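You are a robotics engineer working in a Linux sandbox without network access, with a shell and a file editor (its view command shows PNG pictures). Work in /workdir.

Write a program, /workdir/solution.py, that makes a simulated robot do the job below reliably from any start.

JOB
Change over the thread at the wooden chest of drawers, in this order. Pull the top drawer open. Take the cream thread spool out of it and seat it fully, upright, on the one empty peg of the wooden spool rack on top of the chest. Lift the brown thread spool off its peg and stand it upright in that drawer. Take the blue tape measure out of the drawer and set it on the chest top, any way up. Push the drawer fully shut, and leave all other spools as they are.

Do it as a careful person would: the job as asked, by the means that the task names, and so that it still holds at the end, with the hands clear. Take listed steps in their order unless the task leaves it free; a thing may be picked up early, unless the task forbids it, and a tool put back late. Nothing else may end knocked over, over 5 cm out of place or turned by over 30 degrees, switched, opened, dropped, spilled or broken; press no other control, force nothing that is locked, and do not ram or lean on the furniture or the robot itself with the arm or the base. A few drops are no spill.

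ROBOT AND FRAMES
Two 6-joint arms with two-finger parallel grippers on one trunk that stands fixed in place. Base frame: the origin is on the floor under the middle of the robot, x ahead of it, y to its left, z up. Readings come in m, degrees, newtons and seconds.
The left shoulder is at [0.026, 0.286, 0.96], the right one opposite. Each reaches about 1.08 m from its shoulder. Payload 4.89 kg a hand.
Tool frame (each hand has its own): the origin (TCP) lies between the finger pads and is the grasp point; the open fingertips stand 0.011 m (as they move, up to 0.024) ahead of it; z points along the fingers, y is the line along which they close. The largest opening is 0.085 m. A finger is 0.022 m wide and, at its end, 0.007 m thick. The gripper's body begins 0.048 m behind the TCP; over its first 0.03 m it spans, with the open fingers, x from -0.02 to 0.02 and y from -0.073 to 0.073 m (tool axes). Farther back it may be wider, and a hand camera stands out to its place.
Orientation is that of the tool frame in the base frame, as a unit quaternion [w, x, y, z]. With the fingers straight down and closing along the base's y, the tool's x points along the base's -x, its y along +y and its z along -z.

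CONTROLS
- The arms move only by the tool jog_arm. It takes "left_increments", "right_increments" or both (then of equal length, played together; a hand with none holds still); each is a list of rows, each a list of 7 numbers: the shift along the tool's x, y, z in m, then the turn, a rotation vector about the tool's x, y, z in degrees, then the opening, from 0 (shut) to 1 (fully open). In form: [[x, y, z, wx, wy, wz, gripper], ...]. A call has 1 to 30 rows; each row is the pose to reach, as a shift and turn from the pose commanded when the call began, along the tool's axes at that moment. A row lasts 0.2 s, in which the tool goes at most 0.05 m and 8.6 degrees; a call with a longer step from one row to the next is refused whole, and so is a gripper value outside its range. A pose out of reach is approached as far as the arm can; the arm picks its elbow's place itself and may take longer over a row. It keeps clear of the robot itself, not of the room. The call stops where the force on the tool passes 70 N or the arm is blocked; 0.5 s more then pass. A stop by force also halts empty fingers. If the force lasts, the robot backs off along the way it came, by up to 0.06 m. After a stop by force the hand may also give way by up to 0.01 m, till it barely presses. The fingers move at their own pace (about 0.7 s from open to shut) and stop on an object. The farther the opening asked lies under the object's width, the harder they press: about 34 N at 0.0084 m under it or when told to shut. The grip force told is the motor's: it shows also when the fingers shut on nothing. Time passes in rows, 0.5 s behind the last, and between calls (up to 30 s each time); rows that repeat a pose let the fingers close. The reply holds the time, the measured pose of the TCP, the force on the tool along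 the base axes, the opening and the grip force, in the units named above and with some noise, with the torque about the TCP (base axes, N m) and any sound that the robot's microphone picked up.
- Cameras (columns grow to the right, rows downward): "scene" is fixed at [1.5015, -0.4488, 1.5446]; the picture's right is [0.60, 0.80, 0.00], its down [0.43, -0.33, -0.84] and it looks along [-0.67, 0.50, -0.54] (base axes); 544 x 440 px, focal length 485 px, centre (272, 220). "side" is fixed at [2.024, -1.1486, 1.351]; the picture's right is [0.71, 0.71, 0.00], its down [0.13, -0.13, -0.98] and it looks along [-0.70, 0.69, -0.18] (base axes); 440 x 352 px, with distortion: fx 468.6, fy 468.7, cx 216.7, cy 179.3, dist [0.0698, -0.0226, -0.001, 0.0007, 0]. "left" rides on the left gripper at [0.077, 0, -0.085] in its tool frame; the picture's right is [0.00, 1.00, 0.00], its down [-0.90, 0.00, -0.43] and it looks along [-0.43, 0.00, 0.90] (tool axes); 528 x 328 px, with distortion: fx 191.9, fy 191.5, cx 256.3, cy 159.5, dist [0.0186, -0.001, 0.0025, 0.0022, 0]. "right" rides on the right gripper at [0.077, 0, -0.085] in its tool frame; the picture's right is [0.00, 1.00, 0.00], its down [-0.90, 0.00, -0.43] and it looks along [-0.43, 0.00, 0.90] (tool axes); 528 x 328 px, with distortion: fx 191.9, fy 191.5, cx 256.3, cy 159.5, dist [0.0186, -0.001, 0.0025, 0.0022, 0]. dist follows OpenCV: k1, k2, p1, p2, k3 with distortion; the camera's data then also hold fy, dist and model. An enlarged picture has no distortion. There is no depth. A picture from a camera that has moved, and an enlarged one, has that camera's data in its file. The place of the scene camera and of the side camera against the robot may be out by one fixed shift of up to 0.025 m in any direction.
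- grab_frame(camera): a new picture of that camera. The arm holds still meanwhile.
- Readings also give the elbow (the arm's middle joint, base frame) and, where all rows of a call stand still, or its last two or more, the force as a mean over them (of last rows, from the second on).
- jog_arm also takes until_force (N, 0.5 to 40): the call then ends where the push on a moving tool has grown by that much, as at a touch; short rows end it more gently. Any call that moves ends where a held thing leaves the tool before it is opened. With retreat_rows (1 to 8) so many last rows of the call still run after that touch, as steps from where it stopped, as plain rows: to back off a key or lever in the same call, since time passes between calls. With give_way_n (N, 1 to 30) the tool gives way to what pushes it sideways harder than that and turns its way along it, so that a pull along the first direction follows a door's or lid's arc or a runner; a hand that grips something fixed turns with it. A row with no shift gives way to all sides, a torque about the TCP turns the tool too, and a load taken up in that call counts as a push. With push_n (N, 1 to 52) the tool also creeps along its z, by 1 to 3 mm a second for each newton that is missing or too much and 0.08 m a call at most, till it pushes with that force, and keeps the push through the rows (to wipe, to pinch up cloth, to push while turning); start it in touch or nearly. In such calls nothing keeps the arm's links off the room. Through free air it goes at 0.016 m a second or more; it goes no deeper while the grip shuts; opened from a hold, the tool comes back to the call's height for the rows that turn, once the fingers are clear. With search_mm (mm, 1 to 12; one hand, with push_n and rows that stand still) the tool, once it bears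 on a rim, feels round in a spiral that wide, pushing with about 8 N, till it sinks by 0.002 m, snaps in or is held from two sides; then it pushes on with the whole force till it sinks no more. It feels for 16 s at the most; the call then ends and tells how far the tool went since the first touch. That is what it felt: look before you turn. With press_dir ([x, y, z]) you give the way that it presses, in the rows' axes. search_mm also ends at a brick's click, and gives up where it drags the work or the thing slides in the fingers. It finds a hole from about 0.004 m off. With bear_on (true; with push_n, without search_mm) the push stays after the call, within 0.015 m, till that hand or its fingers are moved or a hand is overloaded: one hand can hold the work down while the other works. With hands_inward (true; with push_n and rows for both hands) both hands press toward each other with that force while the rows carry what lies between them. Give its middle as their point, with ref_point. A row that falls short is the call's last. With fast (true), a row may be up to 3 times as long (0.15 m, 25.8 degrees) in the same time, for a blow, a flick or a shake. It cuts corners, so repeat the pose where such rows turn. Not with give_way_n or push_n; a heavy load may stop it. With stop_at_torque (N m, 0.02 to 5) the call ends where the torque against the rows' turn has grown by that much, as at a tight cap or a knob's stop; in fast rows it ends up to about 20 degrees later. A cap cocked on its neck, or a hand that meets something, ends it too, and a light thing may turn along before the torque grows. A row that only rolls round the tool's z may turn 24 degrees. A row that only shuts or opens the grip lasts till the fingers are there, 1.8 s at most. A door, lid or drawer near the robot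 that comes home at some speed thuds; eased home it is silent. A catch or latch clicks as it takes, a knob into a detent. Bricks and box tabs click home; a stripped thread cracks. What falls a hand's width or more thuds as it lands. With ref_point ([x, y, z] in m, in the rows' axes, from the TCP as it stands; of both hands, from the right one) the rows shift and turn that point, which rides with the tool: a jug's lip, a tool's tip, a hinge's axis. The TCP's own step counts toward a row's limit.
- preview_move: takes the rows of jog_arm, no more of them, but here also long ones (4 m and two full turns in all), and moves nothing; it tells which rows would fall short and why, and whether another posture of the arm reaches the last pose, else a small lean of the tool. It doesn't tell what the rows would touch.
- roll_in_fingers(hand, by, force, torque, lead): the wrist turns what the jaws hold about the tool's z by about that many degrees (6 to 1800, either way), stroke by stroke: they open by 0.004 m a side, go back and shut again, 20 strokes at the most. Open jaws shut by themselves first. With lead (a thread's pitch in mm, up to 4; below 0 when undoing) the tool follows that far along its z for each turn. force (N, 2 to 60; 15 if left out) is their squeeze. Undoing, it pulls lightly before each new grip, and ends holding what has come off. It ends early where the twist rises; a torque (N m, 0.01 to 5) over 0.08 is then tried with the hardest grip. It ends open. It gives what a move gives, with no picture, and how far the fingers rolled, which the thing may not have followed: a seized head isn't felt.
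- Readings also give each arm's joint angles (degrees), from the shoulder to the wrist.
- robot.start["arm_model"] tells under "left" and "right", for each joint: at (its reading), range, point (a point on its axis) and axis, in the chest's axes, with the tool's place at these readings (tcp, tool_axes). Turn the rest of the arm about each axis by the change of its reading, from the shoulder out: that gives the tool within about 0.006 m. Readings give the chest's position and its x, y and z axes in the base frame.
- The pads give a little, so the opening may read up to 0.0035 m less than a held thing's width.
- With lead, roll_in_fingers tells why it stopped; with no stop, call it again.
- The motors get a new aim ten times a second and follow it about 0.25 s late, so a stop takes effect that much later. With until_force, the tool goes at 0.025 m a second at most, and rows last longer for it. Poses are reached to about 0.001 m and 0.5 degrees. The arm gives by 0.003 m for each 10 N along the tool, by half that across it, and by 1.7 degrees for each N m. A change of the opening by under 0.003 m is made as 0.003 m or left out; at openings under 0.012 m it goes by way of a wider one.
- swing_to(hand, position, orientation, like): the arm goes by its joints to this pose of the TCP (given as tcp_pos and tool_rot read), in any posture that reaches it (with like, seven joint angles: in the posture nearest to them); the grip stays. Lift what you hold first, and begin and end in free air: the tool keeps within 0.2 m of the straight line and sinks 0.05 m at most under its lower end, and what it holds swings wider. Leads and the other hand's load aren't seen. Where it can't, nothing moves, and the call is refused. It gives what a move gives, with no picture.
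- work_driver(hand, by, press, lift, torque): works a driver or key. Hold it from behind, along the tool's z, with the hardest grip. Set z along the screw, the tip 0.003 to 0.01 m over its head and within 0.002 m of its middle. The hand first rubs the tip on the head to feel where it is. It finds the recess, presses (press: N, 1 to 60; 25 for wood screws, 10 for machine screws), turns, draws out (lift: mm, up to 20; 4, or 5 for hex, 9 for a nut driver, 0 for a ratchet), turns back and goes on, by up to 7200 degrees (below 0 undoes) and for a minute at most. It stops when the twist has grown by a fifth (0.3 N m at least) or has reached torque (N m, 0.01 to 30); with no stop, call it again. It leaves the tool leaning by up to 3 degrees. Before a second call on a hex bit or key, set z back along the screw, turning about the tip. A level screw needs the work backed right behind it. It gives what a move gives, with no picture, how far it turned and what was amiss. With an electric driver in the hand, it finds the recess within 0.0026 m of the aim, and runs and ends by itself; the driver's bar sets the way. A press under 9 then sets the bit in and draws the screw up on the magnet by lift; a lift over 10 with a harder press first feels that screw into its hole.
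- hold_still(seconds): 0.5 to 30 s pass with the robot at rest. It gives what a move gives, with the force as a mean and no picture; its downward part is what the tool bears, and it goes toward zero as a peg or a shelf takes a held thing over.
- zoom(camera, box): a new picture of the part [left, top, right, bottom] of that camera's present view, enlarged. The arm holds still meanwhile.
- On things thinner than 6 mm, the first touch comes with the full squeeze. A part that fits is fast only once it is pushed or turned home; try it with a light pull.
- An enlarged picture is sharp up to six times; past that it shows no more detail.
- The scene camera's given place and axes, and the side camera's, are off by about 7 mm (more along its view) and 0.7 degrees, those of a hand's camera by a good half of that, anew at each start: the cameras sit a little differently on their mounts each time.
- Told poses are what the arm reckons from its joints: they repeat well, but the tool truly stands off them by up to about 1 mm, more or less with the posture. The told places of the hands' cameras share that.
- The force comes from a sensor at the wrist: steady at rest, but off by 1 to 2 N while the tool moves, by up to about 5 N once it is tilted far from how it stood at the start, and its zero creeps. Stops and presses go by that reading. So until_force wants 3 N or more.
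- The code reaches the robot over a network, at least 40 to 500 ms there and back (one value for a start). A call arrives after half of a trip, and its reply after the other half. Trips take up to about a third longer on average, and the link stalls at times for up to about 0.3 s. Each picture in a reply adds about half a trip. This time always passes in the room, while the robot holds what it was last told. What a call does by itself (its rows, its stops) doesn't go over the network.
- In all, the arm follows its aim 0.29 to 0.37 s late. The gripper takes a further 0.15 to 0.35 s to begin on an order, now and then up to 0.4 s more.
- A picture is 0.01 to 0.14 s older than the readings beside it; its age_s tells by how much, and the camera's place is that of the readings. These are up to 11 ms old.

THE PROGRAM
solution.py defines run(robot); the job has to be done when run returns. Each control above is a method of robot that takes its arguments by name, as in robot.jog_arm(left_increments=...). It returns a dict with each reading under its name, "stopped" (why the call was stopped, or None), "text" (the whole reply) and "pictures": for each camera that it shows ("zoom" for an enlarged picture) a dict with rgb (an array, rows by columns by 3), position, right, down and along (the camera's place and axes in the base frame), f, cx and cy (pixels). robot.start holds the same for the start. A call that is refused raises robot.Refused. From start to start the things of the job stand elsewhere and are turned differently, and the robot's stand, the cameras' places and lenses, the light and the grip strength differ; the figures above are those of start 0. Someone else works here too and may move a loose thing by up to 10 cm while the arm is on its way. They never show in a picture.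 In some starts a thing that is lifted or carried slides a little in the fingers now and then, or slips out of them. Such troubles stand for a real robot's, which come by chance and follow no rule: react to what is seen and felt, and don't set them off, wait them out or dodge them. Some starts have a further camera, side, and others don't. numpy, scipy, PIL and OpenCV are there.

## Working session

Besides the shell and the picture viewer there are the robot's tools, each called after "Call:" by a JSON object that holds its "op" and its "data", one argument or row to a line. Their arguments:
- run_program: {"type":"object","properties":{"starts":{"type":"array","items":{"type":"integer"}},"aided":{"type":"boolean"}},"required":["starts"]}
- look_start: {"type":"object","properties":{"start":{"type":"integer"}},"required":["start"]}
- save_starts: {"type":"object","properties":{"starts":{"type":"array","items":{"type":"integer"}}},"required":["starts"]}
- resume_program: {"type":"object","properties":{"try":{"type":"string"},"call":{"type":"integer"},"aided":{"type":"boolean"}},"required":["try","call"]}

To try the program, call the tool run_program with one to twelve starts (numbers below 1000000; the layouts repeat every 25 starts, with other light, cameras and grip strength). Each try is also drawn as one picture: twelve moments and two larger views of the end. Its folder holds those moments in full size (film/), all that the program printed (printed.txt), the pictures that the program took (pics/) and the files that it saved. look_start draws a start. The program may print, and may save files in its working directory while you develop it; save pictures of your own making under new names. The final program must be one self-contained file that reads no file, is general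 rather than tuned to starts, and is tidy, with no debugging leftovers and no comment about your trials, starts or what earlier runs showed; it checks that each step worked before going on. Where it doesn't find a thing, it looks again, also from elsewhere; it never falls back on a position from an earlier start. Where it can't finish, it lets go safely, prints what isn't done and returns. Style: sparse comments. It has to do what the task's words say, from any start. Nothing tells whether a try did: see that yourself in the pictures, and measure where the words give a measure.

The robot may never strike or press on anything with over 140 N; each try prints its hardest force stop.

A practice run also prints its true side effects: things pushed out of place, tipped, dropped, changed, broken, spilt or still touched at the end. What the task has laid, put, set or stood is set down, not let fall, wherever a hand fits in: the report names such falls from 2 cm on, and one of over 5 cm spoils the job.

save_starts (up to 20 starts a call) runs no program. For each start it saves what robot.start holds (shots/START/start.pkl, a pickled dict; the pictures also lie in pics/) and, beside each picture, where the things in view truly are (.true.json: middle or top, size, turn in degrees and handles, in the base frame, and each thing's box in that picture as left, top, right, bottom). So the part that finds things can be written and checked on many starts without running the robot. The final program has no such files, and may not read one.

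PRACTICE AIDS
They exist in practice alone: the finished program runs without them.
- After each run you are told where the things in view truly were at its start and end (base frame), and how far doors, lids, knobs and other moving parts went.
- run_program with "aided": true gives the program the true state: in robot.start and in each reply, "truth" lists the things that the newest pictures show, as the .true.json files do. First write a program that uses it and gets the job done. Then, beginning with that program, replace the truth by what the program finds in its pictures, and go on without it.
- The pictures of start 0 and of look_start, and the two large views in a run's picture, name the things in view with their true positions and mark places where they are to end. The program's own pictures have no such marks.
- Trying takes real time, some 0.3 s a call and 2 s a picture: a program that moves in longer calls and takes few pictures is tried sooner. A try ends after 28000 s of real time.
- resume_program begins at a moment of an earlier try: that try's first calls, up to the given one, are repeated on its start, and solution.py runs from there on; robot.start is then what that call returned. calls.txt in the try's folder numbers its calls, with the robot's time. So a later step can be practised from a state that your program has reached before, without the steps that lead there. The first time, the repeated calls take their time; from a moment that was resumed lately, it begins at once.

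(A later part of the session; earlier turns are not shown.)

```bash
cd /workdir && sed -n 331,604p src/g_job.py; cat src/z_debug.py build.py ed.py lg.sh lib.py
```

```text
        places = {arm: goal(arm, holds[0][0].thing) for arm in self.arms}
        for slanted in (False, True):
            picks, plans = [], []
            for arm, (grip, rot) in itertools.product(self.arms, holds):
                way = rot[:, :, 2] / rot[:, 2:, 2] * rise[2] if slanted else np.tile(rise, (len(rot), 1))
                score = self.descent(arm, grip, grip.tcp(thing.middle, rot), rot, way, solids)
                best = score.argmax()
                picks.append((score[best] - grip.cost - 1.5 * (arm.eye_error is None), arm, grip, rot[best], way[best]))
            for score, arm, grip, rot, way in sorted(picks, key=lambda pick: -pick[0]):
                if np.isfinite(score) and len(plans) < (40 if len(places[arm][0]) == 1 else 4):
                    score += self.best_place(arm, grip, *places[arm], solids)[0]
                    plans += [(score, arm, grip, rot, way)] * bool(np.isfinite(score))
            if plans:
                dbg("plan", *[(p[0], p[1].name, p[2].lean, p[2].middle, p[3][:, 2] @ self.chest.axes, slanted) for p in [max(plans, key=lambda plan: plan[0])]])
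                return max(plans, key=lambda plan: plan[0])[1:]
            if thing.foot[2] > RIM_Z:
                break
        raise OutOfReach("it is out of the hands' reach")

    def approach(self, thing, goal, holds):
        """Brings a hand over the thing, and plans anew where the close view of it does not suit the plan."""
        for _ in range(3):
            arm, grip, rot, way = self.plan(thing, holds(thing), goal)
            self.use(arm)
            self.survey_rack()
            arm.fingers(grip.opening)
            arm.travel(grip.tcp(thing.middle, rot) + way, rot, self.solids())
            now = self.see_again(thing)
            dbg("again", thing, now)
            if now is None:
                break
            rots = np.array([rot, rotm(UP * now.turn_from(thing)) @ rot])
            planned, left = self.descent(arm, grip, grip.tcp([thing.middle, now.middle], rots), rots, way,
                                         self.solids(thing))
            if now.yaw is not None:
                self.forget(thing)
                self.note(now)
            if np.linalg.norm(now.top - thing.top) < 0.007 and abs(now.turn_from(thing)) < 0.25 and left > planned - 3:
                return now, grip, rots[1], way
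            thing = now
        raise Trouble("it is no longer where it was")

    def pick(self, thing, goal, holds=Thing.holds):
        thing, grip, rot, way = self.approach(thing, goal, holds)
        arm, pos = self.arm, grip.tcp(thing.middle, rot)
        if thing.foot[2] < RIM_Z:
            self.check_around(thing.foot)
        self.way_back = grip.opening, pos + way
        arm.line(pos + way * (thing.top[2] + 0.036 - pos[2]) / way[2], rot)
        if arm.line(pos, rot, step=0.005, until_force=4) and np.linalg.norm(arm.pos - pos) > 0.004:
            raise Trouble("the hand met something on its way down")
        grip.middle = grip.middle + (pos - arm.pos) @ rot * (1, 0, 1)
        arm.fingers(thing.size.min() - 0.012)
        dbg("gripped", arm.gap, arm.read("contact_force"), arm.pos - pos)
        if not thing.size.min() - 0.006 < arm.gap < grip.width + 0.006:
            raise Trouble("the fingers missed it")
        self.held, arm.load = grip, grip.balls
        self.forget(thing)
        self.back_off()
        self.check_hold()

    def holding(self):
        return self.held is not None and self.arm.gap > self.held.thing.size.min() - 0.006

    def check_hold(self):
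        if not self.holding():
            raise Trouble("it slipped out of the fingers")

    def back_off(self):
        way_back, self.way_back = self.way_back, None
        if way_back:
            self.arm.line(way_back[1], step=0.015)

    def let_go(self):
        if self.way_back:
            self.arm.fingers(self.way_back[0])
        self.held, self.arm.load = None, NO_LOAD
        self.back_off()

    def bring(self, goal):
        """Carries the held thing over the best spot of the goal."""
        arm, grip = self.arm, self.held
        score, spot, rot = self.best_place(arm, grip, *goal(arm, grip.thing), self.solids())
        if not np.isfinite(score):
            raise Trouble("there is no place for it in reach")
        dbg("bring", self.chest.local(spot), score, rot[:, 2] @ self.chest.axes)
        arm.travel(grip.standing(spot, rot) + rise_over(spot), rot, self.solids())
        self.check_hold()
        self.way_back = grip.opening, arm.pos
        return spot, rot

    def lower(self, spot, rot, stages):
        """Goes down by stages, ever more gently, till the held thing bears; tells how far above the spot that was."""
        arm, pos = self.arm, self.held.standing(spot, rot)
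        arm.line(pos + UP * stages[0], rot)
        for height in (*stages[1:], -0.01):
            if arm.line(pos + UP * height, rot, step=0.003, until_force=4):
                break
        self.check_hold()
        dbg("lowered", arm.pos - pos, arm.read("contact_force"))
        return arm.pos[2] - pos[2]

    def set_down(self, goal):
        spot, rot = self.bring(goal)
        if spot[2] < RIM_Z:
            self.check_around(spot)
        if not -0.008 < self.lower(spot, rot, [0.03]) < 0.02:
            raise Trouble("it did not come to rest where it should")
        placed = self.held.left_at(spot, rot)
        self.let_go()
        now = self.see_again(placed)
        dbg("placed", placed, now)
        if now is None or not now.same(placed):
            raise Trouble("it does not stand where it was set down")
        self.note(now)
        return now

    def move(self, thing, goal, holds=Thing.holds):
        self.pick(thing, goal, holds)
        return self.set_down(goal)

    def stand_up(self, spool):
        """Stands a fallen spool up in the drawer; where the hand has no room for that, it is first laid elsewhere."""
        try:
            return self.move(spool, self.free_floor, Thing.raising_holds)
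        except OutOfReach:
            spool = self.move(spool, self.room_to_raise)
        return self.move(spool, self.free_floor, Thing.raising_holds)


class Job(Handler):
    def take_knob(self, goal):
        """Grips the knob that suits the whole way of the drawer best."""
        stations = np.linspace(self.out, goal, 4)
        scenes = [gather([*self.racked.values(), *self.loose[TOP_Z]], self.furniture(out)) for out in stations]
        slews, leans = np.array([0, -10, 10]), (55, 62, 70, 78)
        rot, inward, options = attitudes(self.chest.yaw + np.radians(90 + slews), leans), self.chest.axes[:, 1], []
        for arm, side in itertools.product(self.arms, (-1, 1)):
            rooms = [arm.clearance(self.knob(side, out) - inward * 0.007 - back * rot[:, :, 2], rot, solids, 0.06)
                     + 0.01 * (back == 0) for out, solids in zip(stations, scenes) for back in (0, 0.08)]
            score = merit(np.min(rooms, 0) - 0.004) - 0.1 * np.repeat(np.abs(slews), len(leans))
            options.append((score.max() - 0.3 * (arm is not self.arm), arm, side, rot[score.argmax()]))
        score, arm, side, rot = max(options, key=lambda option: option[0])
        dbg("knob", np.array([o[0] for o in options]), arm.name, side, rot[:, 2] @ self.chest.axes)
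        if not np.isfinite(score):
            raise Trouble("no knob is in reach")
        self.use(arm)
        knob = self.knob(side, self.out)
        arm.fingers(0.06)
        arm.travel(knob - inward * 0.007 - 0.08 * rot[:, 2], rot, self.solids())
        offset = knob_offset(arm.look(), self.chest, knob)
        dbg("knob offset", offset)
        if offset is None or abs(offset) > 0.012:
            raise Trouble("the knob is not where it should be")
        self.way_back = 0.06, arm.pos
        if arm.line(knob - inward * 0.007, rot, until_force=8):
            raise Trouble("the hand met something on its way to the knob")
        arm.fingers(KNOB_WIDTH - 0.012)
        if abs(arm.gap - KNOB_WIDTH) > 0.005:
            raise Trouble("the knob was missed")

    def slide_drawer(self, goal):
        """Draws the drawer out or pushes it in, and eases it against its stop."""
        self.take_knob(goal)
        arm, rot, outward = self.arm, self.arm.rot, -self.chest.axes[:, 1]
        shut, way = arm.pos - outward * self.out, outward if goal else -outward
        end, stuck = shut + outward * goal, False
        try:
            if abs(goal - self.out) > 0.012:
                stuck = arm.line(end - way * 0.008, rot, step=0.006, until_force=30, give_way_n=10)
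            if not stuck:
                drag = -arm.read("contact_force") @ way
                arm.line(end + way * 0.011, rot, step=0.001, until_force=float(np.clip(25 - drag, 12, 25)))
        finally:
            self.out = float(np.clip(dot(arm.pos - shut, outward), 0, TRAVEL))
            self.way_back, self.loose[FLOOR_Z] = (0.06, arm.pos - 0.08 * rot[:, 2]), []
        dbg("slid", dot(arm.pos - shut, outward))
        if abs(arm.gap - KNOB_WIDTH) > 0.006 or abs(self.out - goal) > (0.005 if goal else 0.001):
            raise Trouble("the drawer did not go all the way")
        self.let_go()

    def open_drawer(self):
        self.slide_drawer(TRAVEL)

    def seated(self):
        spool = self.racked.get(self.free_peg)
        return spool is not None and np.linalg.norm(spool.foot - self.peg(self.free_peg)) < 0.004

    def seat_cream(self):
        self.survey_rack()
        if self.seated():
            return
        cream = self.search_spool(CREAM)
        self.pick(self.stand_up(cream) if cream.lying else cream, self.onto_peg)
        rot = self.bring(self.onto_peg)[1]
        tops = find_discs(self.arm.look(), self.rack.area(np.add(RACK_HALF, 0.03), RACK_Z + SPOOL_H))
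        pegs = pegs_under(self.rack, tops)
        dbg("rack again", self.rack, settle_rack(self.rack, tops), pegs)
        if np.sum(pegs >= 0) < max(3, len(pegs) - 1) or self.free_peg in pegs:
            raise Trouble("the rack is not as it was")
        self.rack = settle_rack(self.rack, tops)
        spot = self.peg(self.free_peg)
        above = self.lower(spot, rot, [PEG_H + 0.016, PEG_H + 0.006])
        if above > 0.02:
            self.arm.feel_in(-UP)
            above = self.arm.pos[2] - self.held.standing(spot, rot)[2]
            dbg("felt", self.arm.pos - self.held.standing(spot, rot))
        if above > 0.02:
            raise Trouble("the spool did not go down the peg")
        self.let_go()
        self.racked[self.free_peg] = Thing(spot)
        del self.fresh["rack"]
        self.survey_rack(len(PEGS))
        dbg("seated", self.racked[self.free_peg].foot - self.peg(self.free_peg))
        if not self.seated():
            raise Trouble("the spool is not down on its peg")

    def stow_brown(self):
        self.survey(self.drawer())
        self.survey_rack()
        brown = self.racked.get(self.brown_peg) or self.search_spool(BROWN)
        if brown.lying:
            self.stand_up(brown)
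        else:
            self.move(brown, self.free_floor)

    def lay_out_tape(self):
        self.move(self.search_tape(), self.bare_top)

    def shut_drawer(self):
        self.slide_drawer(0.0)

    def stand_clear(self):
        self.use(None)

    def free_hand(self):
        """Brings the hand into free air; what it still holds is set down first."""
        if self.held:
            self.link.call("hold_still", seconds=1.5)
        if self.holding():
            self.back_off()
            self.survey(self.drawer())
            self.set_down(self.anywhere)
            self.fresh.clear()
        elif self.arm:
            if self.held:
                self.lost_at = self.arm.pos - self.arm.drift
            self.let_go()

    def attempt(self, step, tries=6):
        """Tries a step till it works; after a trouble, everything is looked at anew, and from other places."""
        self.looked = []
        for _ in range(tries):
            try:
                self.free_hand()
                step()
                return True
            except Trouble as trouble:
                print(f"{step.__name__.replace('_', ' ')}: {trouble}")
                dbg("TROUBLE", trouble)
                self.fresh.clear()
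        return False


def run(robot):
    job = Job(robot)
    steps = [(job.find_chest, "find the chest"), (job.open_drawer, "open the top drawer"),
             (job.seat_cream, "seat the cream spool"), (job.stow_brown, "stand the brown spool in the drawer"),
             (job.lay_out_tape, "set the tape measure on the top"), (job.shut_drawer, "shut the drawer")]
    while steps and job.attempt(steps[0][0]):
        steps.pop(0)
    if not job.attempt(job.stand_clear, 3):
        steps.append((None, "take the hands clear"))
    print("Not done: " + "; ".join(words for _, words in steps) if steps else "Done.")


import pickle, time, traceback
np.set_printoptions(precision=4, suppress=True, linewidth=220)
_LOG = open("log.txt", "w"); _VIEWS = []; _JOB = [None]; _T0 = time.time()
def _fmt(a):
    if isinstance(a, Frame): return f"F({a.origin[0]:.4f},{a.origin[1]:.4f},{math.degrees(a.yaw):.2f})"
    if isinstance(a, Thing): return f"T({a.foot},h{a.size[2]:.4f}" + (f",yaw{math.degrees(a.yaw):.1f}" if a.yaw is not None else "") + (f",c{np.round(a.colour,2)}" if a.colour is not None else "") + ")"
    if isinstance(a, dict) and a and isinstance(next(iter(a.values())), Thing): return "".join(f"\n    {k}: {_fmt(v)}" for k, v in a.items())
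    if isinstance(a, list) and a and isinstance(a[0], Thing): return "".join(f"\n    {_fmt(v)}" for v in a)
    if isinstance(a, tuple): return " ".join(map(_fmt, a))
    if isinstance(a, float): return f"{a:.4f}"
    return str(a)
def dbg(*a):
    if a[0] == "view":
        view, arm = a[1:]
        _VIEWS.append(dict(view=view.__dict__, arm=arm.name, pos=arm.pos, rot=arm.rot, gap=arm.gap, truth=arm.link.readings.get("truth"), eye=arm.eye_error, out=_JOB[0].out))
        a = (" view", len(_VIEWS) - 1, round(view.focal[0]))
    r = _JOB[0].link.readings if _JOB[0] else {}
    print(f"[{_N[0]} {r.get('clock', 0):.0f} {time.time() - _T0:.0f}]", *map(_fmt, a), file=_LOG, flush=True)
_N = [0]
_init, _call, _run = Job.__init__, Link.call, run
_FAULTS = []
def _new_init(self, robot):
    _init(self, robot); _JOB[0] = self
    for key, faults in FAULTS:
        if np.allclose(key, np.r_[robot.start["left_tcp_pos"], robot.start["right_tcp_pos"]], atol=2e-4): _FAULTS.extend(faults)
def _new_call(self, control, **k):
    _N[0] += 1
    return _call(self, control, **k)
_bring, _lower = Handler.bring, Handler.lower
def _what(job):
    t = job.held.thing
    return "tape" if t.colour is None and t.yaw is not None else "cream" if t.colour is not None and t.colour[1] > 0.4 else "brown"
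def _new_bring(self, goal):
    if _FAULTS and _FAULTS[0][0] == _what(self):
        _, u, v, z = _FAULTS.pop(0)
        arm = self.arm; spot = self.chest.at(u, v, z); solids = self.solids()
        rot = attitudes(np.radians(np.arange(0, 360, 10)), [self.held.lean]); pos = self.held.standing(spot, rot)
        score = merit(arm.clearance(pos, rot, solids, 0.06)) - arm.effort(pos, rot)
        arm.travel(pos[score.argmax()], rot[score.argmax()], solids)
        arm.line(arm.pos, rotm(arm.rot[:, 1] * 0.3) @ arm.rot)
        was = arm.opening; arm.fingers(self.held.opening); arm.fingers(was)
        dbg("INJECTED drop", spot); raise Trouble("injected drop")
    return _bring(self, goal)
def _new_lower(self, spot, rot, stages):
    if _FAULTS and _FAULTS[0][0] == "peg" and len(stages) > 1:
        spot = spot + self.chest.axes @ np.array([*_FAULTS.pop(0)[1:], 0]); dbg("INJECTED offset")
    return _lower(self, spot, rot, stages)
Job.__init__, Link.call, Handler.bring, Handler.lower = _new_init, _new_call, _new_bring, _new_lower
def run(robot):
    try:
        _run(robot)
    except Exception:
        print(traceback.format_exc()[-900:]); print(traceback.format_exc(), file=_LOG, flush=True)
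    finally:
        pickle.dump(_VIEWS, open("views.pkl", "wb"))
import sys,re,pickle,numpy as np
files=['0_const','a_kin','b_view','c_world','d_chest','e_things','f_arm','g_job']
s=''.join(open(f'/workdir/src/{f}.py').read() for f in files)
mode=sys.argv[1] if len(sys.argv)>1 else 'dev'
if mode=='final':
    s=re.sub(r'(?m)^ *dbg\(.*\n','',s)
else:
    F=[]
    for k,v in (eval(sys.argv[2]) if len(sys.argv)>2 else {}).items():
        st=pickle.load(open(f'/workdir/shots/{k}/start.pkl','rb'))
        F.append((list(map(float,[*st['left_tcp_pos'],*st['right_tcp_pos']])),v))
    assert len({tuple(f[0]) for f in F})==len(F),'keys clash'
    s+=f"\nFAULTS = {F}\n"+open('/workdir/src/z_debug.py').read()
compile(s,'solution','exec')
open('/workdir/solution.py','w').write(s); print(len(s.splitlines()),'lines')
import glob
def _find(a):
    fs=[p for p in sorted(glob.glob('/workdir/src/*.py')) if a in open(p).read() and 'z_debug' not in p]
    assert len(fs)==1,(fs,a); return fs[0]
def sub(a,b,n=1):
    p=_find(a); s=open(p).read(); assert s.count(a)==n,(a,s.count(a)); open(p,'w').write(s.replace(a,b))
def between(a,b,new):
    p=_find(a); s=open(p).read(); assert s.count(a)==1,a; i=s.index(a); j=s.index(b,i); open(p,'w').write(s[:i]+new+s[j:])
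#!/bin/bash
grep -vE " view | route | jog |vantage|tapefit|^    [0-9]:" runs/$1/log.txt | cut -c1-${2:-170}
import glob,pickle,json,time
for _f in ('0_const','a_kin','b_view','c_world','d_chest','e_things','f_arm','g_job'):
    try: _s=open(f'/workdir/src/{_f}.py').read()
    except FileNotFoundError: continue
    exec(compile(_s,_f,'exec'))
def dbg(*a): pass
from mont import mont,save
np.set_printoptions(precision=4,suppress=True,linewidth=200)
def truth(s):
    T={}
    for f in glob.glob(f'/workdir/shots/{s}/pics/*.true.json'):
        for t in json.load(open(f))['things']: T[t['name']]=t
    return T
def true_chest(s):
    t=truth(s%25)['notions chest top']; return Frame(*t['top'][:2],math.radians(t['yaw']))
def start(s): return pickle.load(open(f'/workdir/shots/{s}/start.pkl','rb'))
STARTS=sorted(int(d.split('/')[-1]) for d in glob.glob('/workdir/shots/*'))
def wrap(a): return (a+math.pi)%(2*math.pi)-math.pi

def views(run):
    out=[]
    for d in pickle.load(open(f'/workdir/runs/{run}/views.pkl','rb')):
        v=View.__new__(View); v.tint=np.array([1,.97,.88]); v.corrected=d['eye'] is not None; v.__dict__.update(d['view']); v.info=d; out.append(v)
    return out
class Stub:
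    def __init__(s,st): s.start=st
def fake_job(s,out=0.0):
    j=Job(Stub(start(s))); j.chest=true_chest(s); j.rack=Frame(*j.chest.at(-.25,-.085,0)[:2],j.chest.yaw)
    j.racked={k:Thing(j.peg(k)) for k in range(1,10)}; j.out=out; j.arm=j.arms[0]; j.free_peg=0; j.brown_peg=9
    return j
```

```bash
cd /workdir && python3 build.py dev
```

```text
1647 lines
```

Call:
{"op": "run_program", "data": {
  "starts": [7,13,0,1,2,3,4,5],
  "aided": true
}}

```text
start 7: the program ran to its end; ended at 322 s after 118 calls; force stops 0; side effects: none; picture: runs/014_start7/film.png
truly, at the start (base frame, m): top notions chest drawer middle [0.797, 0.051, 0.81], slid to 0.0 (shut 0.0, open 0.343); free peg top [0.904, 0.33, 0.962], turned -135.0 degrees; thread spool middle [1.019, 0.151, 0.989], turned -135.0 degrees; notions chest top top [0.845, 0.004, 0.95], turned -135.0 degrees; measuring jug middle [0.704, -0.138, 1.022], turned -135.0 degrees
truly, at the end (base frame, m): top notions chest drawer middle [0.797, 0.051, 0.81], slid to 0.0 (shut 0.0, open 0.343); thread spool middle [0.905, 0.329, 0.989], turned -7.0 degrees; free peg top [0.905, 0.329, 0.962], turned -135.0 degrees; thread spool middle [0.819, -0.061, 0.796], turned 79.0 degrees; tape measure middle [0.83, 0.224, 0.983], turned 106.0 degrees; notions chest top top [0.845, 0.004, 0.95], turned -135.0 degrees; measuring jug middle [0.704, -0.138, 1.022], turned -135.0 degrees
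truly, parts that move: top notions chest drawer slides from 0 (shut) to 343 (open) mm: 0 at the start, 0 to 343 on the way, 0 at the end; second notions chest drawer slides from 0 (shut) to 343 (open) mm: 0 at the start, 0 to 0 on the way, 0 at the end
lay out tape: the left arm was stopped: stopped in row 13 (left hand): the held thing left the tool; the commanded pose is now the measured one
Done.

start 13: the program ran to its end; ended at 452 s after 168 calls; force stops 0; side effects: none; picture: runs/014_start13/film.png
truly, at the start (base frame, m): top notions chest drawer middle [1.0, 0.228, 0.81], slid to 0.0 (shut 0.0, open 0.343); free peg top [0.727, 0.106, 0.962], turned 0.0 degrees; thread spool middle [0.773, 0.314, 0.989], turned 0.0 degrees; notions chest top top [1.0, 0.295, 0.95], turned 0.0 degrees
truly, at the end (base frame, m): top notions chest drawer middle [1.0, 0.228, 0.81], slid to 0.0 (shut 0.0, open 0.343); thread spool middle [0.728, 0.106, 0.989], turned 96.0 degrees; free peg top [0.727, 0.106, 0.962], turned 0.0 degrees; thread spool middle [0.701, 0.223, 0.796], turned -65.0 degrees; tape measure middle [0.648, 0.121, 0.983], turned -103.0 degrees; notions chest top top [1.0, 0.295, 0.95], turned 0.0 degrees
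truly, parts that move: top notions chest drawer slides from 0 (shut) to 343 (open) mm: 0 at the start, 0 to 343 on the way, 0 at the end; second notions chest drawer slides from 0 (shut) to 343 (open) mm: 0 at the start, 0 to 0 on the way, 0 at the end
lay out tape: it is out of the hands' reach
lay out tape: it is out of the hands' reach
lay out tape: it is no longer where it was
lay out tape: it is no longer where it was
Done.

start 0: the program ran to its end; ended at 286 s after 103 calls; force stops 0; side effects: none; picture: runs/014_start0/film.png
truly, at the start (base frame, m): top notions chest drawer middle [0.95, 0.228, 0.81], slid to 0.0 (shut 0.0, open 0.343); free peg top [0.677, 0.106, 0.962], turned 0.0 degrees; thread spool middle [0.723, 0.314, 0.989], turned 0.0 degrees; notions chest top top [0.95, 0.295, 0.95], turned 0.0 degrees; thread spool middle [0.677, 0.21, 0.989], turned 0.0 degrees; thread spool middle [0.677, 0.158, 0.989], turned 0.0 degrees; thread spool middle [0.677, 0.262, 0.989], turned 0.0 degrees; thread spool middle [0.677, 0.314, 0.989], turned 0.0 degrees; thread spool middle [0.723, 0.21, 0.989], turned 0.0 degrees; thread spool middle [0.723, 0.158, 0.989], turned 0.0 degrees; thread spool middle [0.723, 0.262, 0.989], turned 0.0 degrees; thread spool middle [0.723, 0.106, 0.989], turned 0.0 degrees; spool rack middle [0.7, 0.21, 0.975], turned 0.0 degrees
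truly, at the end (base frame, m): top notions chest drawer middle [0.95, 0.228, 0.81], slid to 0.0 (shut 0.0, open 0.343); thread spool middle [0.677, 0.106, 0.989], turned -167.0 degrees; free peg top [0.677, 0.106, 0.962], turned 0.0 degrees; thread spool middle [0.652, 0.242, 0.796], turned 10.0 degrees; tape measure middle [0.607, 0.13, 0.983], turned 165.0 degrees; notions chest top top [0.95, 0.295, 0.95], turned 0.0 degrees; thread spool middle [0.677, 0.21, 0.989], turned 0.0 degrees; thread spool middle [0.677, 0.158, 0.989], turned 0.0 degrees; thread spool middle [0.677, 0.262, 0.989], turned 0.0 degrees; thread spool middle [0.677, 0.314, 0.989], turned 0.0 degrees; thread spool middle [0.723, 0.21, 0.989], turned 0.0 degrees; thread spool middle [0.723, 0.158, 0.989], turned 0.0 degrees; thread spool middle [0.723, 0.262, 0.989], turned 0.0 degrees; thread spool middle [0.723, 0.106, 0.989], turned 0.0 degrees; spool rack middle [0.7, 0.21, 0.975], turned 0.0 degrees
truly, parts that move: top notions chest drawer slides from 0 (shut) to 343 (open) mm: 0 at the start, 0 to 343 on the way, 0 at the end; second notions chest drawer slides from 0 (shut) to 343 (open) mm: 0 at the start, 0 to 0 on the way, 0 at the end
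Done.

start 1: the program ran to its end; ended at 251 s after 93 calls; force stops 0; side effects: none; picture: runs/014_start1/film.png
truly, at the start (base frame, m): top notions chest drawer middle [0.797, 0.051, 0.81], slid to 0.0 (shut 0.0, open 0.343); free peg top [0.904, 0.33, 0.962], turned -135.0 degrees; thread spool middle [1.019, 0.151, 0.989], turned -135.0 degrees; notions chest top top [0.845, 0.004, 0.95], turned -135.0 degrees; measuring jug middle [0.704, -0.138, 1.022], turned -135.0 degrees; fabric offcut middle [0.847, 0.012, 0.951], its own corners [[1.019, -0.011, 0.95], [0.847, 0.175, 0.952], [0.692, 0.04, 0.951], [0.864, -0.145, 0.955]], 100% lying open
truly, at the end (base frame, m): top notions chest drawer middle [0.797, 0.051, 0.81], slid to -0.0 (shut 0.0, open 0.343); thread spool middle [0.904, 0.333, 0.989], turned 94.0 degrees; free peg top [0.904, 0.332, 0.962], turned -135.0 degrees; thread spool middle [0.88, -0.002, 0.796], turned 100.0 degrees; tape measure middle [0.836, 0.226, 0.983], turned 120.0 degrees; notions chest top top [0.845, 0.004, 0.95], turned -135.0 degrees; measuring jug middle [0.704, -0.138, 1.022], turned -135.0 degrees; fabric offcut middle [0.847, 0.012, 0.951], its own corners [[1.019, -0.011, 0.95], [0.847, 0.175, 0.952], [0.692, 0.04, 0.951], [0.864, -0.145, 0.955]], 100% lying open
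truly, parts that move: top notions chest drawer slides from 0 (shut) to 343 (open) mm: 0 at the start, 0 to 343 on the way, -0 at the end; second notions chest drawer slides from 0 (shut) to 343 (open) mm: 0 at the start, 0 to 0 on the way, 0 at the end
Done.

start 2: the program ran to its end; ended at 299 s after 96 calls; force stops 0; side effects: none; picture: runs/014_start2/film.png
truly, at the start (base frame, m): top notions chest drawer middle [0.797, 0.051, 0.81], slid to 0.0 (shut 0.0, open 0.343); free peg top [0.904, 0.33, 0.962], turned -135.0 degrees; thread spool middle [1.019, 0.151, 0.989], turned -135.0 degrees; notions chest top top [0.845, 0.004, 0.95], turned -135.0 degrees; measuring jug middle [0.704, -0.138, 1.022], turned -135.0 degrees
truly, at the end (base frame, m): top notions chest drawer middle [0.797, 0.051, 0.81], slid to 0.0 (shut 0.0, open 0.343); thread spool middle [0.905, 0.328, 0.989], turned -39.0 degrees; free peg top [0.905, 0.329, 0.962], turned -135.0 degrees; thread spool middle [0.824, -0.053, 0.796], turned 105.0 degrees; tape measure middle [0.834, 0.228, 0.983], turned 30.0 degrees; notions chest top top [0.845, 0.004, 0.95], turned -135.0 degrees; measuring jug middle [0.704, -0.138, 1.022], turned -135.0 degrees
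truly, parts that move: top notions chest drawer slides from 0 (shut) to 343 (open) mm: 0 at the start, 0 to 343 on the way, 0 at the end; second notions chest drawer slides from 0 (shut) to 343 (open) mm: 0 at the start, 0 to 0 on the way, 0 at the end
Done.

start 3: the program ran to its end; ended at 334 s after 114 calls; force stops 0; side effects: none; picture: runs/014_start3/film.png
truly, at the start (base frame, m): top notions chest drawer middle [0.797, 0.051, 0.81], slid to 0.0 (shut 0.0, open 0.343); free peg top [0.904, 0.33, 0.962], turned -135.0 degrees; thread spool middle [1.019, 0.151, 0.989], turned -135.0 degrees; notions chest top top [0.845, 0.004, 0.95], turned -135.0 degrees; measuring jug middle [0.704, -0.138, 1.022], turned -135.0 degrees
truly, at the end (base frame, m): top notions chest drawer middle [0.797, 0.051, 0.81], slid to 0.0 (shut 0.0, open 0.343); thread spool middle [0.906, 0.329, 0.989], turned -4.0 degrees; free peg top [0.905, 0.33, 0.962], turned -135.0 degrees; thread spool middle [0.662, -0.186, 0.796], turned 27.0 degrees; tape measure middle [0.619, 0.012, 0.983], turned 90.0 degrees; notions chest top top [0.845, 0.004, 0.95], turned -135.0 degrees; measuring jug middle [0.704, -0.138, 1.022], turned -135.0 degrees
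truly, parts that move: top notions chest drawer slides from 0 (shut) to 343 (open) mm: 0 at the start, 0 to 343 on the way, 0 at the end; second notions chest drawer slides from 0 (shut) to 343 (open) mm: 0 at the start, 0 to 0 on the way, 0 at the end
stow brown: the left arm was stopped: stopped in row 24 (left hand): the held thing left the tool; the commanded pose is now the measured one
Done.

start 4: the program ran to its end; ended at 562 s after 218 calls; force stops 0; side effects: none; picture: runs/014_start4/film.png
truly, at the start (base frame, m): top notions chest drawer middle [0.797, 0.051, 0.81], slid to -0.0 (shut 0.0, open 0.343); free peg top [0.904, 0.33, 0.962], turned -135.0 degrees; thread spool middle [1.019, 0.151, 0.989], turned -135.0 degrees; notions chest top top [0.845, 0.004, 0.95], turned -135.0 degrees; measuring jug middle [0.704, -0.138, 1.022], turned -135.0 degrees; fabric offcut middle [0.847, 0.012, 0.951], its own corners [[1.019, -0.011, 0.95], [0.847, 0.175, 0.952], [0.692, 0.04, 0.951], [0.864, -0.145, 0.955]], 100% lying open
truly, at the end (base frame, m): top notions chest drawer middle [0.797, 0.051, 0.81], slid to 0.0 (shut 0.0, open 0.343); thread spool middle [0.906, 0.33, 0.989], turned -158.0 degrees; free peg top [0.905, 0.33, 0.962], turned -135.0 degrees; thread spool middle [0.821, -0.058, 0.796], turned 99.0 degrees; tape measure middle [0.778, 0.184, 0.983], turned -31.0 degrees; notions chest top top [0.845, 0.004, 0.95], turned -135.0 degrees; measuring jug middle [0.704, -0.138, 1.022], turned -135.0 degrees; fabric offcut middle [0.847, 0.012, 0.951], its own corners [[1.019, -0.011, 0.95], [0.847, 0.175, 0.952], [0.692, 0.04, 0.951], [0.864, -0.145, 0.955]], 100% lying open
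truly, parts that move: top notions chest drawer slides from 0 (shut) to 343 (open) mm: -0 at the start, -0 to 343 on the way, 0 at the end; second notions chest drawer slides from 0 (shut) to 343 (open) mm: 0 at the start, 0 to 0 on the way, 0 at the end
stow brown: it is no longer where it was
stow brown: it is no longer where it was
stow brown: it is no longer where it was
stow brown: it is no longer where it was
stow brown: it is no longer where it was
Done.

start 5: the program ran to its end; ended at 291 s after 104 calls; force stops 0; side effects: none; picture: runs/014_start5/film.png
truly, at the start (base frame, m): top notions chest drawer middle [1.0, 0.228, 0.81], slid to 0.0 (shut 0.0, open 0.343); free peg top [0.727, 0.106, 0.962], turned 0.0 degrees; thread spool middle [0.773, 0.314, 0.989], turned 0.0 degrees; notions chest top top [1.0, 0.295, 0.95], turned 0.0 degrees; thread spool middle [0.727, 0.262, 0.989], turned 0.0 degrees; thread spool middle [0.727, 0.314, 0.989], turned 0.0 degrees; thread spool middle [0.727, 0.21, 0.989], turned 0.0 degrees; thread spool middle [0.727, 0.158, 0.989], turned 0.0 degrees; thread spool middle [0.773, 0.262, 0.989], turned 0.0 degrees; thread spool middle [0.773, 0.21, 0.989], turned 0.0 degrees; spool rack middle [0.75, 0.21, 0.975], turned 0.0 degrees; thread spool middle [0.773, 0.158, 0.989], turned 0.0 degrees; thread spool middle [0.773, 0.106, 0.989], turned 0.0 degrees
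truly, at the end (base frame, m): top notions chest drawer middle [1.0, 0.228, 0.81], slid to -0.0 (shut 0.0, open 0.343); thread spool middle [0.728, 0.109, 0.989], turned -17.0 degrees; free peg top [0.727, 0.108, 0.962], turned 0.0 degrees; thread spool middle [0.761, 0.37, 0.796], turned 113.0 degrees; tape measure middle [0.661, 0.134, 0.983], turned -134.0 degrees; notions chest top top [1.0, 0.295, 0.95], turned 0.0 degrees; thread spool middle [0.727, 0.264, 0.989], turned 0.0 degrees; thread spool middle [0.728, 0.316, 0.989], turned 0.0 degrees; thread spool middle [0.727, 0.212, 0.989], turned 0.0 degrees; thread spool middle [0.727, 0.16, 0.989], turned 0.0 degrees; thread spool middle [0.773, 0.264, 0.989], turned 0.0 degrees; thread spool middle [0.773, 0.212, 0.989], turned 0.0 degrees; spool rack middle [0.75, 0.212, 0.975], turned 0.0 degrees; thread spool middle [0.773, 0.16, 0.989], turned 0.0 degrees; thread spool middle [0.773, 0.108, 0.989], turned 0.0 degrees
truly, parts that move: top notions chest drawer slides from 0 (shut) to 343 (open) mm: 0 at the start, 0 to 343 on the way, -0 at the end; second notions chest drawer slides from 0 (shut) to 343 (open) mm: 0 at the start, 0 to 0 on the way, 0 at the end
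Done.
```

```bash
cd /workdir && ./lg.sh 014_start4 200 | sed -n '/seated/,$p' | grep -v "^    T" | head -90
```

```text
[49 127 216] seated [ 0.001  -0.0006  0.    ]
[49 127 219] plan -10.7064 left -35 [0.0115 0.     0.0284] [-0.4058  0.4054 -0.8192] False
[52 138 228] again T([1.0193 0.151  0.962 ],h0.0540,c[0.28 0.2  0.14]) T([1.0229 0.1519 0.962 ],h0.0540,c[0.28 0.2  0.14])
[52 138 230] plan -11.8335 left 40 [-0.0129  0.      0.0273] [-0.5267  0.3685 -0.766 ] False
[55 148 239] again T([1.0229 0.1519 0.962 ],h0.0540,c[0.28 0.2  0.14]) T([1.0196 0.1497 0.962 ],h0.0540,c[0.28 0.2  0.14])
[55 148 242] plan -10.3268 left -35 [0.0115 0.     0.0284] [-0.4058  0.4054 -0.8192] False
[58 158 251] again T([1.0196 0.1497 0.962 ],h0.0540,c[0.28 0.2  0.14]) T([1.0227 0.1517 0.962 ],h0.0540,c[0.28 0.2  0.14])
[58 158 251] TROUBLE it is no longer where it was
[63 170 266] rack F(0.9625,0.2409,224.93) [0.8037 0.7843 0.6881] 
[67 177 276] hidden 26 182
[71 183 284] hidden 2 182
[71 183 292] survey 
[71 183 296] plan -10.7054 left -35 [0.0115 0.     0.0284] [-0.4058  0.4054 -0.8192] False
[74 197 306] again T([1.0197 0.151  0.962 ],h0.0540,c[0.28 0.2  0.15]) T([1.0232 0.1517 0.962 ],h0.0540,c[0.28 0.2  0.15])
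[74 197 310] plan -11.8723 left 40 [-0.0129  0.      0.0273] [-0.5267  0.3685 -0.766 ] False
[77 208 319] again T([1.0232 0.1517 0.962 ],h0.0540,c[0.28 0.2  0.15]) T([1.0195 0.1498 0.962 ],h0.0540,c[0.28 0.2  0.15])
[77 208 323] plan -9.8313 left -35 [0.0115 0.     0.0284] [-0.4058  0.4054 -0.8192] False
[80 219 332] again T([1.0195 0.1498 0.962 ],h0.0540,c[0.28 0.2  0.15]) T([1.023  0.1517 0.962 ],h0.0540,c[0.28 0.2  0.15])
[80 219 332] TROUBLE it is no longer where it was
[86 231 345] rack F(0.9619,0.2406,224.97) [0.7843 0.767  0.6733] 
[90 235 352] hidden 28 182
[94 239 359] hidden 15 182
[98 242 365] hidden 15 182
[102 244 371] hidden 15 182
[102 244 383] survey 
[102 244 386] plan -10.8610 left 35 [-0.0115  0.      0.0284] [-0.4395  0.3685 -0.8192] False
[106 270 407] again T([1.0191 0.151  0.962 ],h0.0540,c[0.35 0.27 0.2 ]) T([1.0194 0.1498 0.962 ],h0.0540,c[0.35 0.27 0.2 ])
[106 270 410] plan -10.8475 left -35 [0.0115 0.     0.0284] [-0.4058  0.4054 -0.8192] False
[109 280 421] again T([1.0194 0.1498 0.962 ],h0.0540,c[0.35 0.27 0.2 ]) T([1.0231 0.1518 0.962 ],h0.0540,c[0.35 0.27 0.2 ])
[109 280 423] plan -11.4918 left 40 [-0.0129  0.      0.0273] [-0.5267  0.3685 -0.766 ] False
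[112 290 436] again T([1.0231 0.1518 0.962 ],h0.0540,c[0.35 0.27 0.2 ]) T([1.0193 0.1498 0.962 ],h0.0540,c[0.35 0.27 0.2 ])
[112 290 436] TROUBLE it is no longer where it was
[118 306 457] rack F(0.9621,0.2408,224.95) [0.7359 0.7209 0.6363] 
[122 310 464] hidden 13 182
[127 318 478] hidden 0 182
[127 318 482] survey 
[127 318 484] plan -10.9830 left -35 [0.0115 0.     0.0284] [-0.4058  0.4054 -0.8192] False
[130 331 496] again T([1.0194 0.1511 0.962 ],h0.0540,c[0.31 0.22 0.16]) T([1.023 0.152 0.962],h0.0540,c[0.31 0.22 0.16])
[130 331 498] plan -11.6984 left 40 [-0.0129  0.      0.0273] [-0.5267  0.3685 -0.766 ] False
[133 340 510] again T([1.023 0.152 0.962],h0.0540,c[0.31 0.22 0.16]) T([1.0197 0.1498 0.962 ],h0.0540,c[0.31 0.22 0.16])
[133 340 512] plan -10.6209 left -35 [0.0115 0.     0.0284] [-0.4058  0.4054 -0.8192] False
[136 350 521] again T([1.0197 0.1498 0.962 ],h0.0540,c[0.31 0.22 0.16]) T([1.0229 0.1518 0.962 ],h0.0540,c[0.31 0.22 0.16])
[136 350 521] TROUBLE it is no longer where it was
[140 358 532] rack F(0.9629,0.2409,224.92) [0.7988 0.7785 0.6807] 
[144 363 539] hidden 10 182
[148 366 544] hidden 3 182
[148 366 548] survey 
[148 366 549] plan -11.2404 left -35 [0.0115 0.     0.0284] [-0.4058  0.4054 -0.8192] False
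[151 380 563] again T([1.02   0.1512 0.962 ],h0.0540,c[0.26 0.19 0.14]) T([1.023  0.1519 0.962 ],h0.0540,c[0.26 0.19 0.14])
[151 380 564] plan -12.1395 left 40 [-0.0129  0.      0.0273] [-0.5267  0.3685 -0.766 ] False
[154 389 574] again T([1.023  0.1519 0.962 ],h0.0540,c[0.26 0.19 0.14]) T([1.0194 0.1498 0.962 ],h0.0540,c[0.26 0.19 0.14])
[154 389 576] plan -9.7323 left -35 [0.0115 0.     0.0284] [-0.4058  0.4054 -0.8192] False
[157 399 586] again T([1.0194 0.1498 0.962 ],h0.0540,c[0.26 0.19 0.14]) T([1.0232 0.152  0.962 ],h0.0540,c[0.26 0.19 0.14])
[157 399 586] TROUBLE it is no longer where it was
[161 407 599] rack F(0.9628,0.2405,224.92) [0.8037 0.7843 0.6881] 
[166 417 612] hidden 38 182
[170 422 620] hidden 9 182
[174 426 626] hidden 5 182
[174 426 632] survey 
[174 426 634] plan -11.0794 left -35 [0.0115 0.     0.0284] [-0.4058  0.4054 -0.8192] False
[177 441 650] again T([1.0199 0.151  0.962 ],h0.0540,c[0.28 0.21 0.15]) T([1.0226 0.152  0.962 ],h0.0540,c[0.28 0.21 0.15])
[177 441 653] plan -12.3570 left 40 [-0.0129  0.      0.0273] [-0.4926  0.413  -0.766 ] False
[180 452 665] again T([1.0226 0.152  0.962 ],h0.0540,c[0.28 0.21 0.15]) T([1.0192 0.1497 0.962 ],h0.0540,c[0.28 0.21 0.15])
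[183 458 672] gripped 0.0288 [ 0.1  2.8 -1.4] [-0.0005  0.0004  0.0003]
[184 460 676] bring [ 0.06   -0.3155  0.769 ] 1.9255 [ 0.6209  0.1664 -0.766 ]
[189 476 702] lowered [-0.0002 -0.0004  0.0008] [-0.3 -0.8  0.7]
[192 481 708] placed T([0.5788 0.1852 0.769 ],h0.0540,c[0.28 0.21 0.15]) T([0.5788 0.185  0.769 ],h0.0540,c[0.28 0.21 0.15])
[192 481 711] plan 1.0216 left 10 [-0.0027  0.      0.0233] [-0.0906  0.1482 -0.9848] False
[195 490 723] again T([0.7677 0.4511 0.769 ],h0.0670,yaw-13.6) T([0.7652 0.4499 0.769 ],h0.0670,yaw347.5)
[199 499 735] gripped 0.0320 [ 0.3  1.2 -0.4] [-0.0006 -0.0002  0.0001]
[200 502 739] bring [-0.08  -0.175  0.95 ] 6.0336 [-0.0449  0.1677 -0.9848]
[203 512 755] lowered [-0.0003 -0.0001 -0.0003] [ 0.3  1.2 -2. ]
[206 516 762] placed T([0.7772 0.1847 0.95  ],h0.0670,yaw-30.0) T([0.7771 0.1837 0.95  ],h0.0670,yaw330.3)
[206 516 762] knob [-2.4537    -inf    -inf    -inf] left -1 [ 0.      0.8192 -0.5736]
[209 524 774] knob offset 0.0003
[215 552 825] slid -0.0056
```

```bash
cd /workdir && ./lg.sh 014_start13 220 | sed -n '/placed/,$p' | head -120
```

```text
[73 203 297] placed T([ 0.7024 -0.1202  0.769 ],h0.0540,c[0.25 0.17 0.11]) T([ 0.7018 -0.1197  0.769 ],h0.0540,c[0.25 0.17 0.11])
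[73 203 302] plan -4.8697 right 10 [-0.0001  0.      0.0045] [-0.1735 -0.0081 -0.9848] False
[76 216 315] again T([ 0.6813 -0.0132  0.769 ],h0.0670,yaw92.6) T([ 0.7075 -0.0134  0.769 ],h0.0670,yaw88.7)
[76 216 322] plan -5.2724 right 20 [-0.0002 -0.      0.0045] [-0.3419  0.0075 -0.9397] False
[78 224 330] again T([ 0.7075 -0.0134  0.769 ],h0.0670,yaw88.7) T([ 0.6725 -0.0137  0.769 ],h0.0320,yaw92.3)
[78 224 332] TROUBLE it is out of the hands' reach
[82 235 345] rack F(0.7494,0.2083,0.09) [0.8376 0.8247 0.7473] 
[86 239 354] hidden 4 182
[90 242 359] hidden 1 182
[90 242 362] survey 
    T([ 0.7011 -0.1196  0.769 ],h0.0485)
    T([ 0.7995 -0.1049  0.769 ],h0.0431,c[0.55 0.41 0.31])
    T([ 0.8994 -0.1048  0.769 ],h0.0439,c[0.24 0.18 0.31])
    T([ 0.9994 -0.1048  0.769 ],h0.0438,c[0.55 0.47 0.2 ])
    T([ 1.0995 -0.1047  0.769 ],h0.0437,c[0.15 0.31 0.32])
    T([ 1.1991 -0.1048  0.769 ],h0.0442,c[0.52 0.34 0.39])
    T([ 0.681 -0.013  0.769],h0.0670,yaw92.9)
[90 242 364] plan -4.9793 right 10 [-0.0001  0.      0.0045] [-0.1734 -0.0089 -0.9848] False
[92 254 376] again T([ 0.681 -0.013  0.769],h0.0670,yaw92.9) T([ 0.7065 -0.0132  0.769 ],h0.0670,yaw88.1)
[92 254 378] plan -5.4025 right 20 [-0.0002 -0.      0.0045] [-0.3418  0.0112 -0.9397] False
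[94 260 386] again T([ 0.7065 -0.0132  0.769 ],h0.0670,yaw88.1) T([ 0.6725 -0.0135  0.769 ],h0.0320,yaw91.3)
[94 260 387] TROUBLE it is out of the hands' reach
[98 269 401] rack F(0.7496,0.2083,0.16) [0.8182 0.7901 0.7029] 
[102 274 409] hidden 16 182
[107 283 421] hidden 7 182
[107 283 424] survey 
    T([ 0.705  -0.1205  0.769 ],h0.0619,c[0.35 0.25 0.17])
    T([ 0.8015 -0.1052  0.769 ],h0.0511,c[0.73 0.57 0.51])
    T([ 0.8992 -0.1052  0.769 ],h0.0522,c[0.31 0.26 0.37])
    T([ 0.9967 -0.1051  0.769 ],h0.0527,c[0.54 0.46 0.2 ])
    T([ 1.0944 -0.1051  0.769 ],h0.0528,c[0.15 0.3  0.31])
    T([ 1.1918 -0.1051  0.769 ],h0.0531,c[0.54 0.34 0.4 ])
    T([ 0.682  -0.0131  0.769 ],h0.0670,yaw93.7)
[107 283 426] plan -4.4790 right 10 [-0.0001  0.      0.0045] [-0.1733 -0.0113 -0.9848] False
[109 293 436] again T([ 0.682  -0.0131  0.769 ],h0.0670,yaw93.7) T([ 0.7065 -0.0125  0.769 ],h0.0670,yaw92.0)
[109 293 438] plan -8.5612 right -10 [0.0001 0.     0.0045] [-0.1735 -0.0062 -0.9848] False
[112 305 454] again T([ 0.7065 -0.0125  0.769 ],h0.0670,yaw92.0) T([ 0.6821 -0.0118  0.769 ],h0.0670,yaw92.0)
[112 305 457] plan -5.4781 right 10 [-0.0001  0.      0.0045] [-0.1735 -0.0062 -0.9848] False
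[115 317 469] again T([ 0.6821 -0.0118  0.769 ],h0.0670,yaw92.0) T([ 0.707  -0.0133  0.769 ],h0.0670,yaw87.9)
[115 317 469] TROUBLE it is no longer where it was
[118 323 477] rack F(0.7497,0.2079,0.18) [0.9053 0.8881 0.7991] 
[122 327 483] hidden 12 182
[126 330 490] hidden 2 182
[126 330 493] survey 
    T([ 0.701  -0.1205  0.769 ],h0.0543,c[0.36 0.28 0.22])
    T([ 0.7994 -0.1049  0.769 ],h0.0433,c[0.42 0.27 0.21])
    T([ 0.8995 -0.1048  0.769 ],h0.0436,c[0.26 0.22 0.33])
    T([ 0.9996 -0.1047  0.769 ],h0.0436,c[0.55 0.47 0.16])
    T([ 1.0995 -0.1048  0.769 ],h0.0438,c[0.15 0.32 0.33])
    T([ 1.1993 -0.1048  0.769 ],h0.0441,c[0.49 0.32 0.38])
    T([ 0.6806 -0.0126  0.769 ],h0.0670,yaw92.8)
[126 330 495] plan -6.3424 right 10 [-0.0001  0.      0.0045] [-0.1734 -0.0085 -0.9848] False
[128 342 506] again T([ 0.6806 -0.0126  0.769 ],h0.0670,yaw92.8) T([ 0.7075 -0.0133  0.769 ],h0.0670,yaw88.4)
[128 342 509] plan -7.1519 right 30 [-0.0003  0.      0.0044] [-0.4998  0.0134 -0.866 ] False
[130 348 517] again T([ 0.7075 -0.0133  0.769 ],h0.0670,yaw88.4) T([ 0.6832 -0.0138  0.769 ],h0.0670,yaw92.9)
[130 348 520] plan -4.4974 right 10 [-0.0001  0.      0.0045] [-0.1734 -0.0089 -0.9848] False
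[132 354 527] again T([ 0.6832 -0.0138  0.769 ],h0.0670,yaw92.9) T([ 0.7057 -0.0131  0.769 ],h0.0670,yaw91.9)
[132 354 527] TROUBLE it is no longer where it was
[135 360 538] rack F(0.7494,0.2082,0.14) [0.8085 0.7901 0.7029] 
[139 365 545] hidden 17 182
[143 369 553] hidden 4 182
[143 369 558] survey 
    T([ 0.7015 -0.1211  0.769 ],h0.0554,c[0.27 0.2  0.15])
    T([ 0.8997 -0.1054  0.769 ],h0.0450,c[0.26 0.2  0.34])
    T([ 0.9991 -0.1053  0.769 ],h0.0451,c[0.55 0.49 0.2 ])
    T([ 1.0987 -0.1053  0.769 ],h0.0452,c[0.17 0.3  0.31])
    T([ 1.1985 -0.1053  0.769 ],h0.0452,c[0.54 0.35 0.4 ])
    T([ 0.799  -0.1043  0.769 ],h0.0486,c[0.55 0.35 0.27])
    T([ 0.6802 -0.0136  0.769 ],h0.0670,yaw92.3)
[143 369 561] plan -4.3549 right 10 [-0.0001  0.      0.0045] [-0.1735 -0.0071 -0.9848] False
[145 381 574] again T([ 0.6802 -0.0136  0.769 ],h0.0670,yaw92.3) T([ 0.6839 -0.0139  0.769 ],h0.0670,yaw90.0)
[149 392 586] gripped 0.0728 [-0.4  0.5  0.2] [-0.      0.0003  0.0004]
[150 395 591] bring [-0.35  -0.175  0.95 ] 5.7450 [-0.1677  0.0449 -0.9848]
[153 403 605] lowered [0.0002 0.0001 0.0005] [-0.3  0.  -2.7]
[156 407 612] placed T([0.6506 0.1203 0.95  ],h0.0670,yaw74.9) T([0.649  0.1196 0.95  ],h0.0670,yaw77.8)
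[156 407 612] knob [   -inf    -inf -2.4367    -inf] right -1 [ 0.      0.9397 -0.342 ]
[159 416 621] knob offset -0.0008
[165 443 664] slid -0.0039
```

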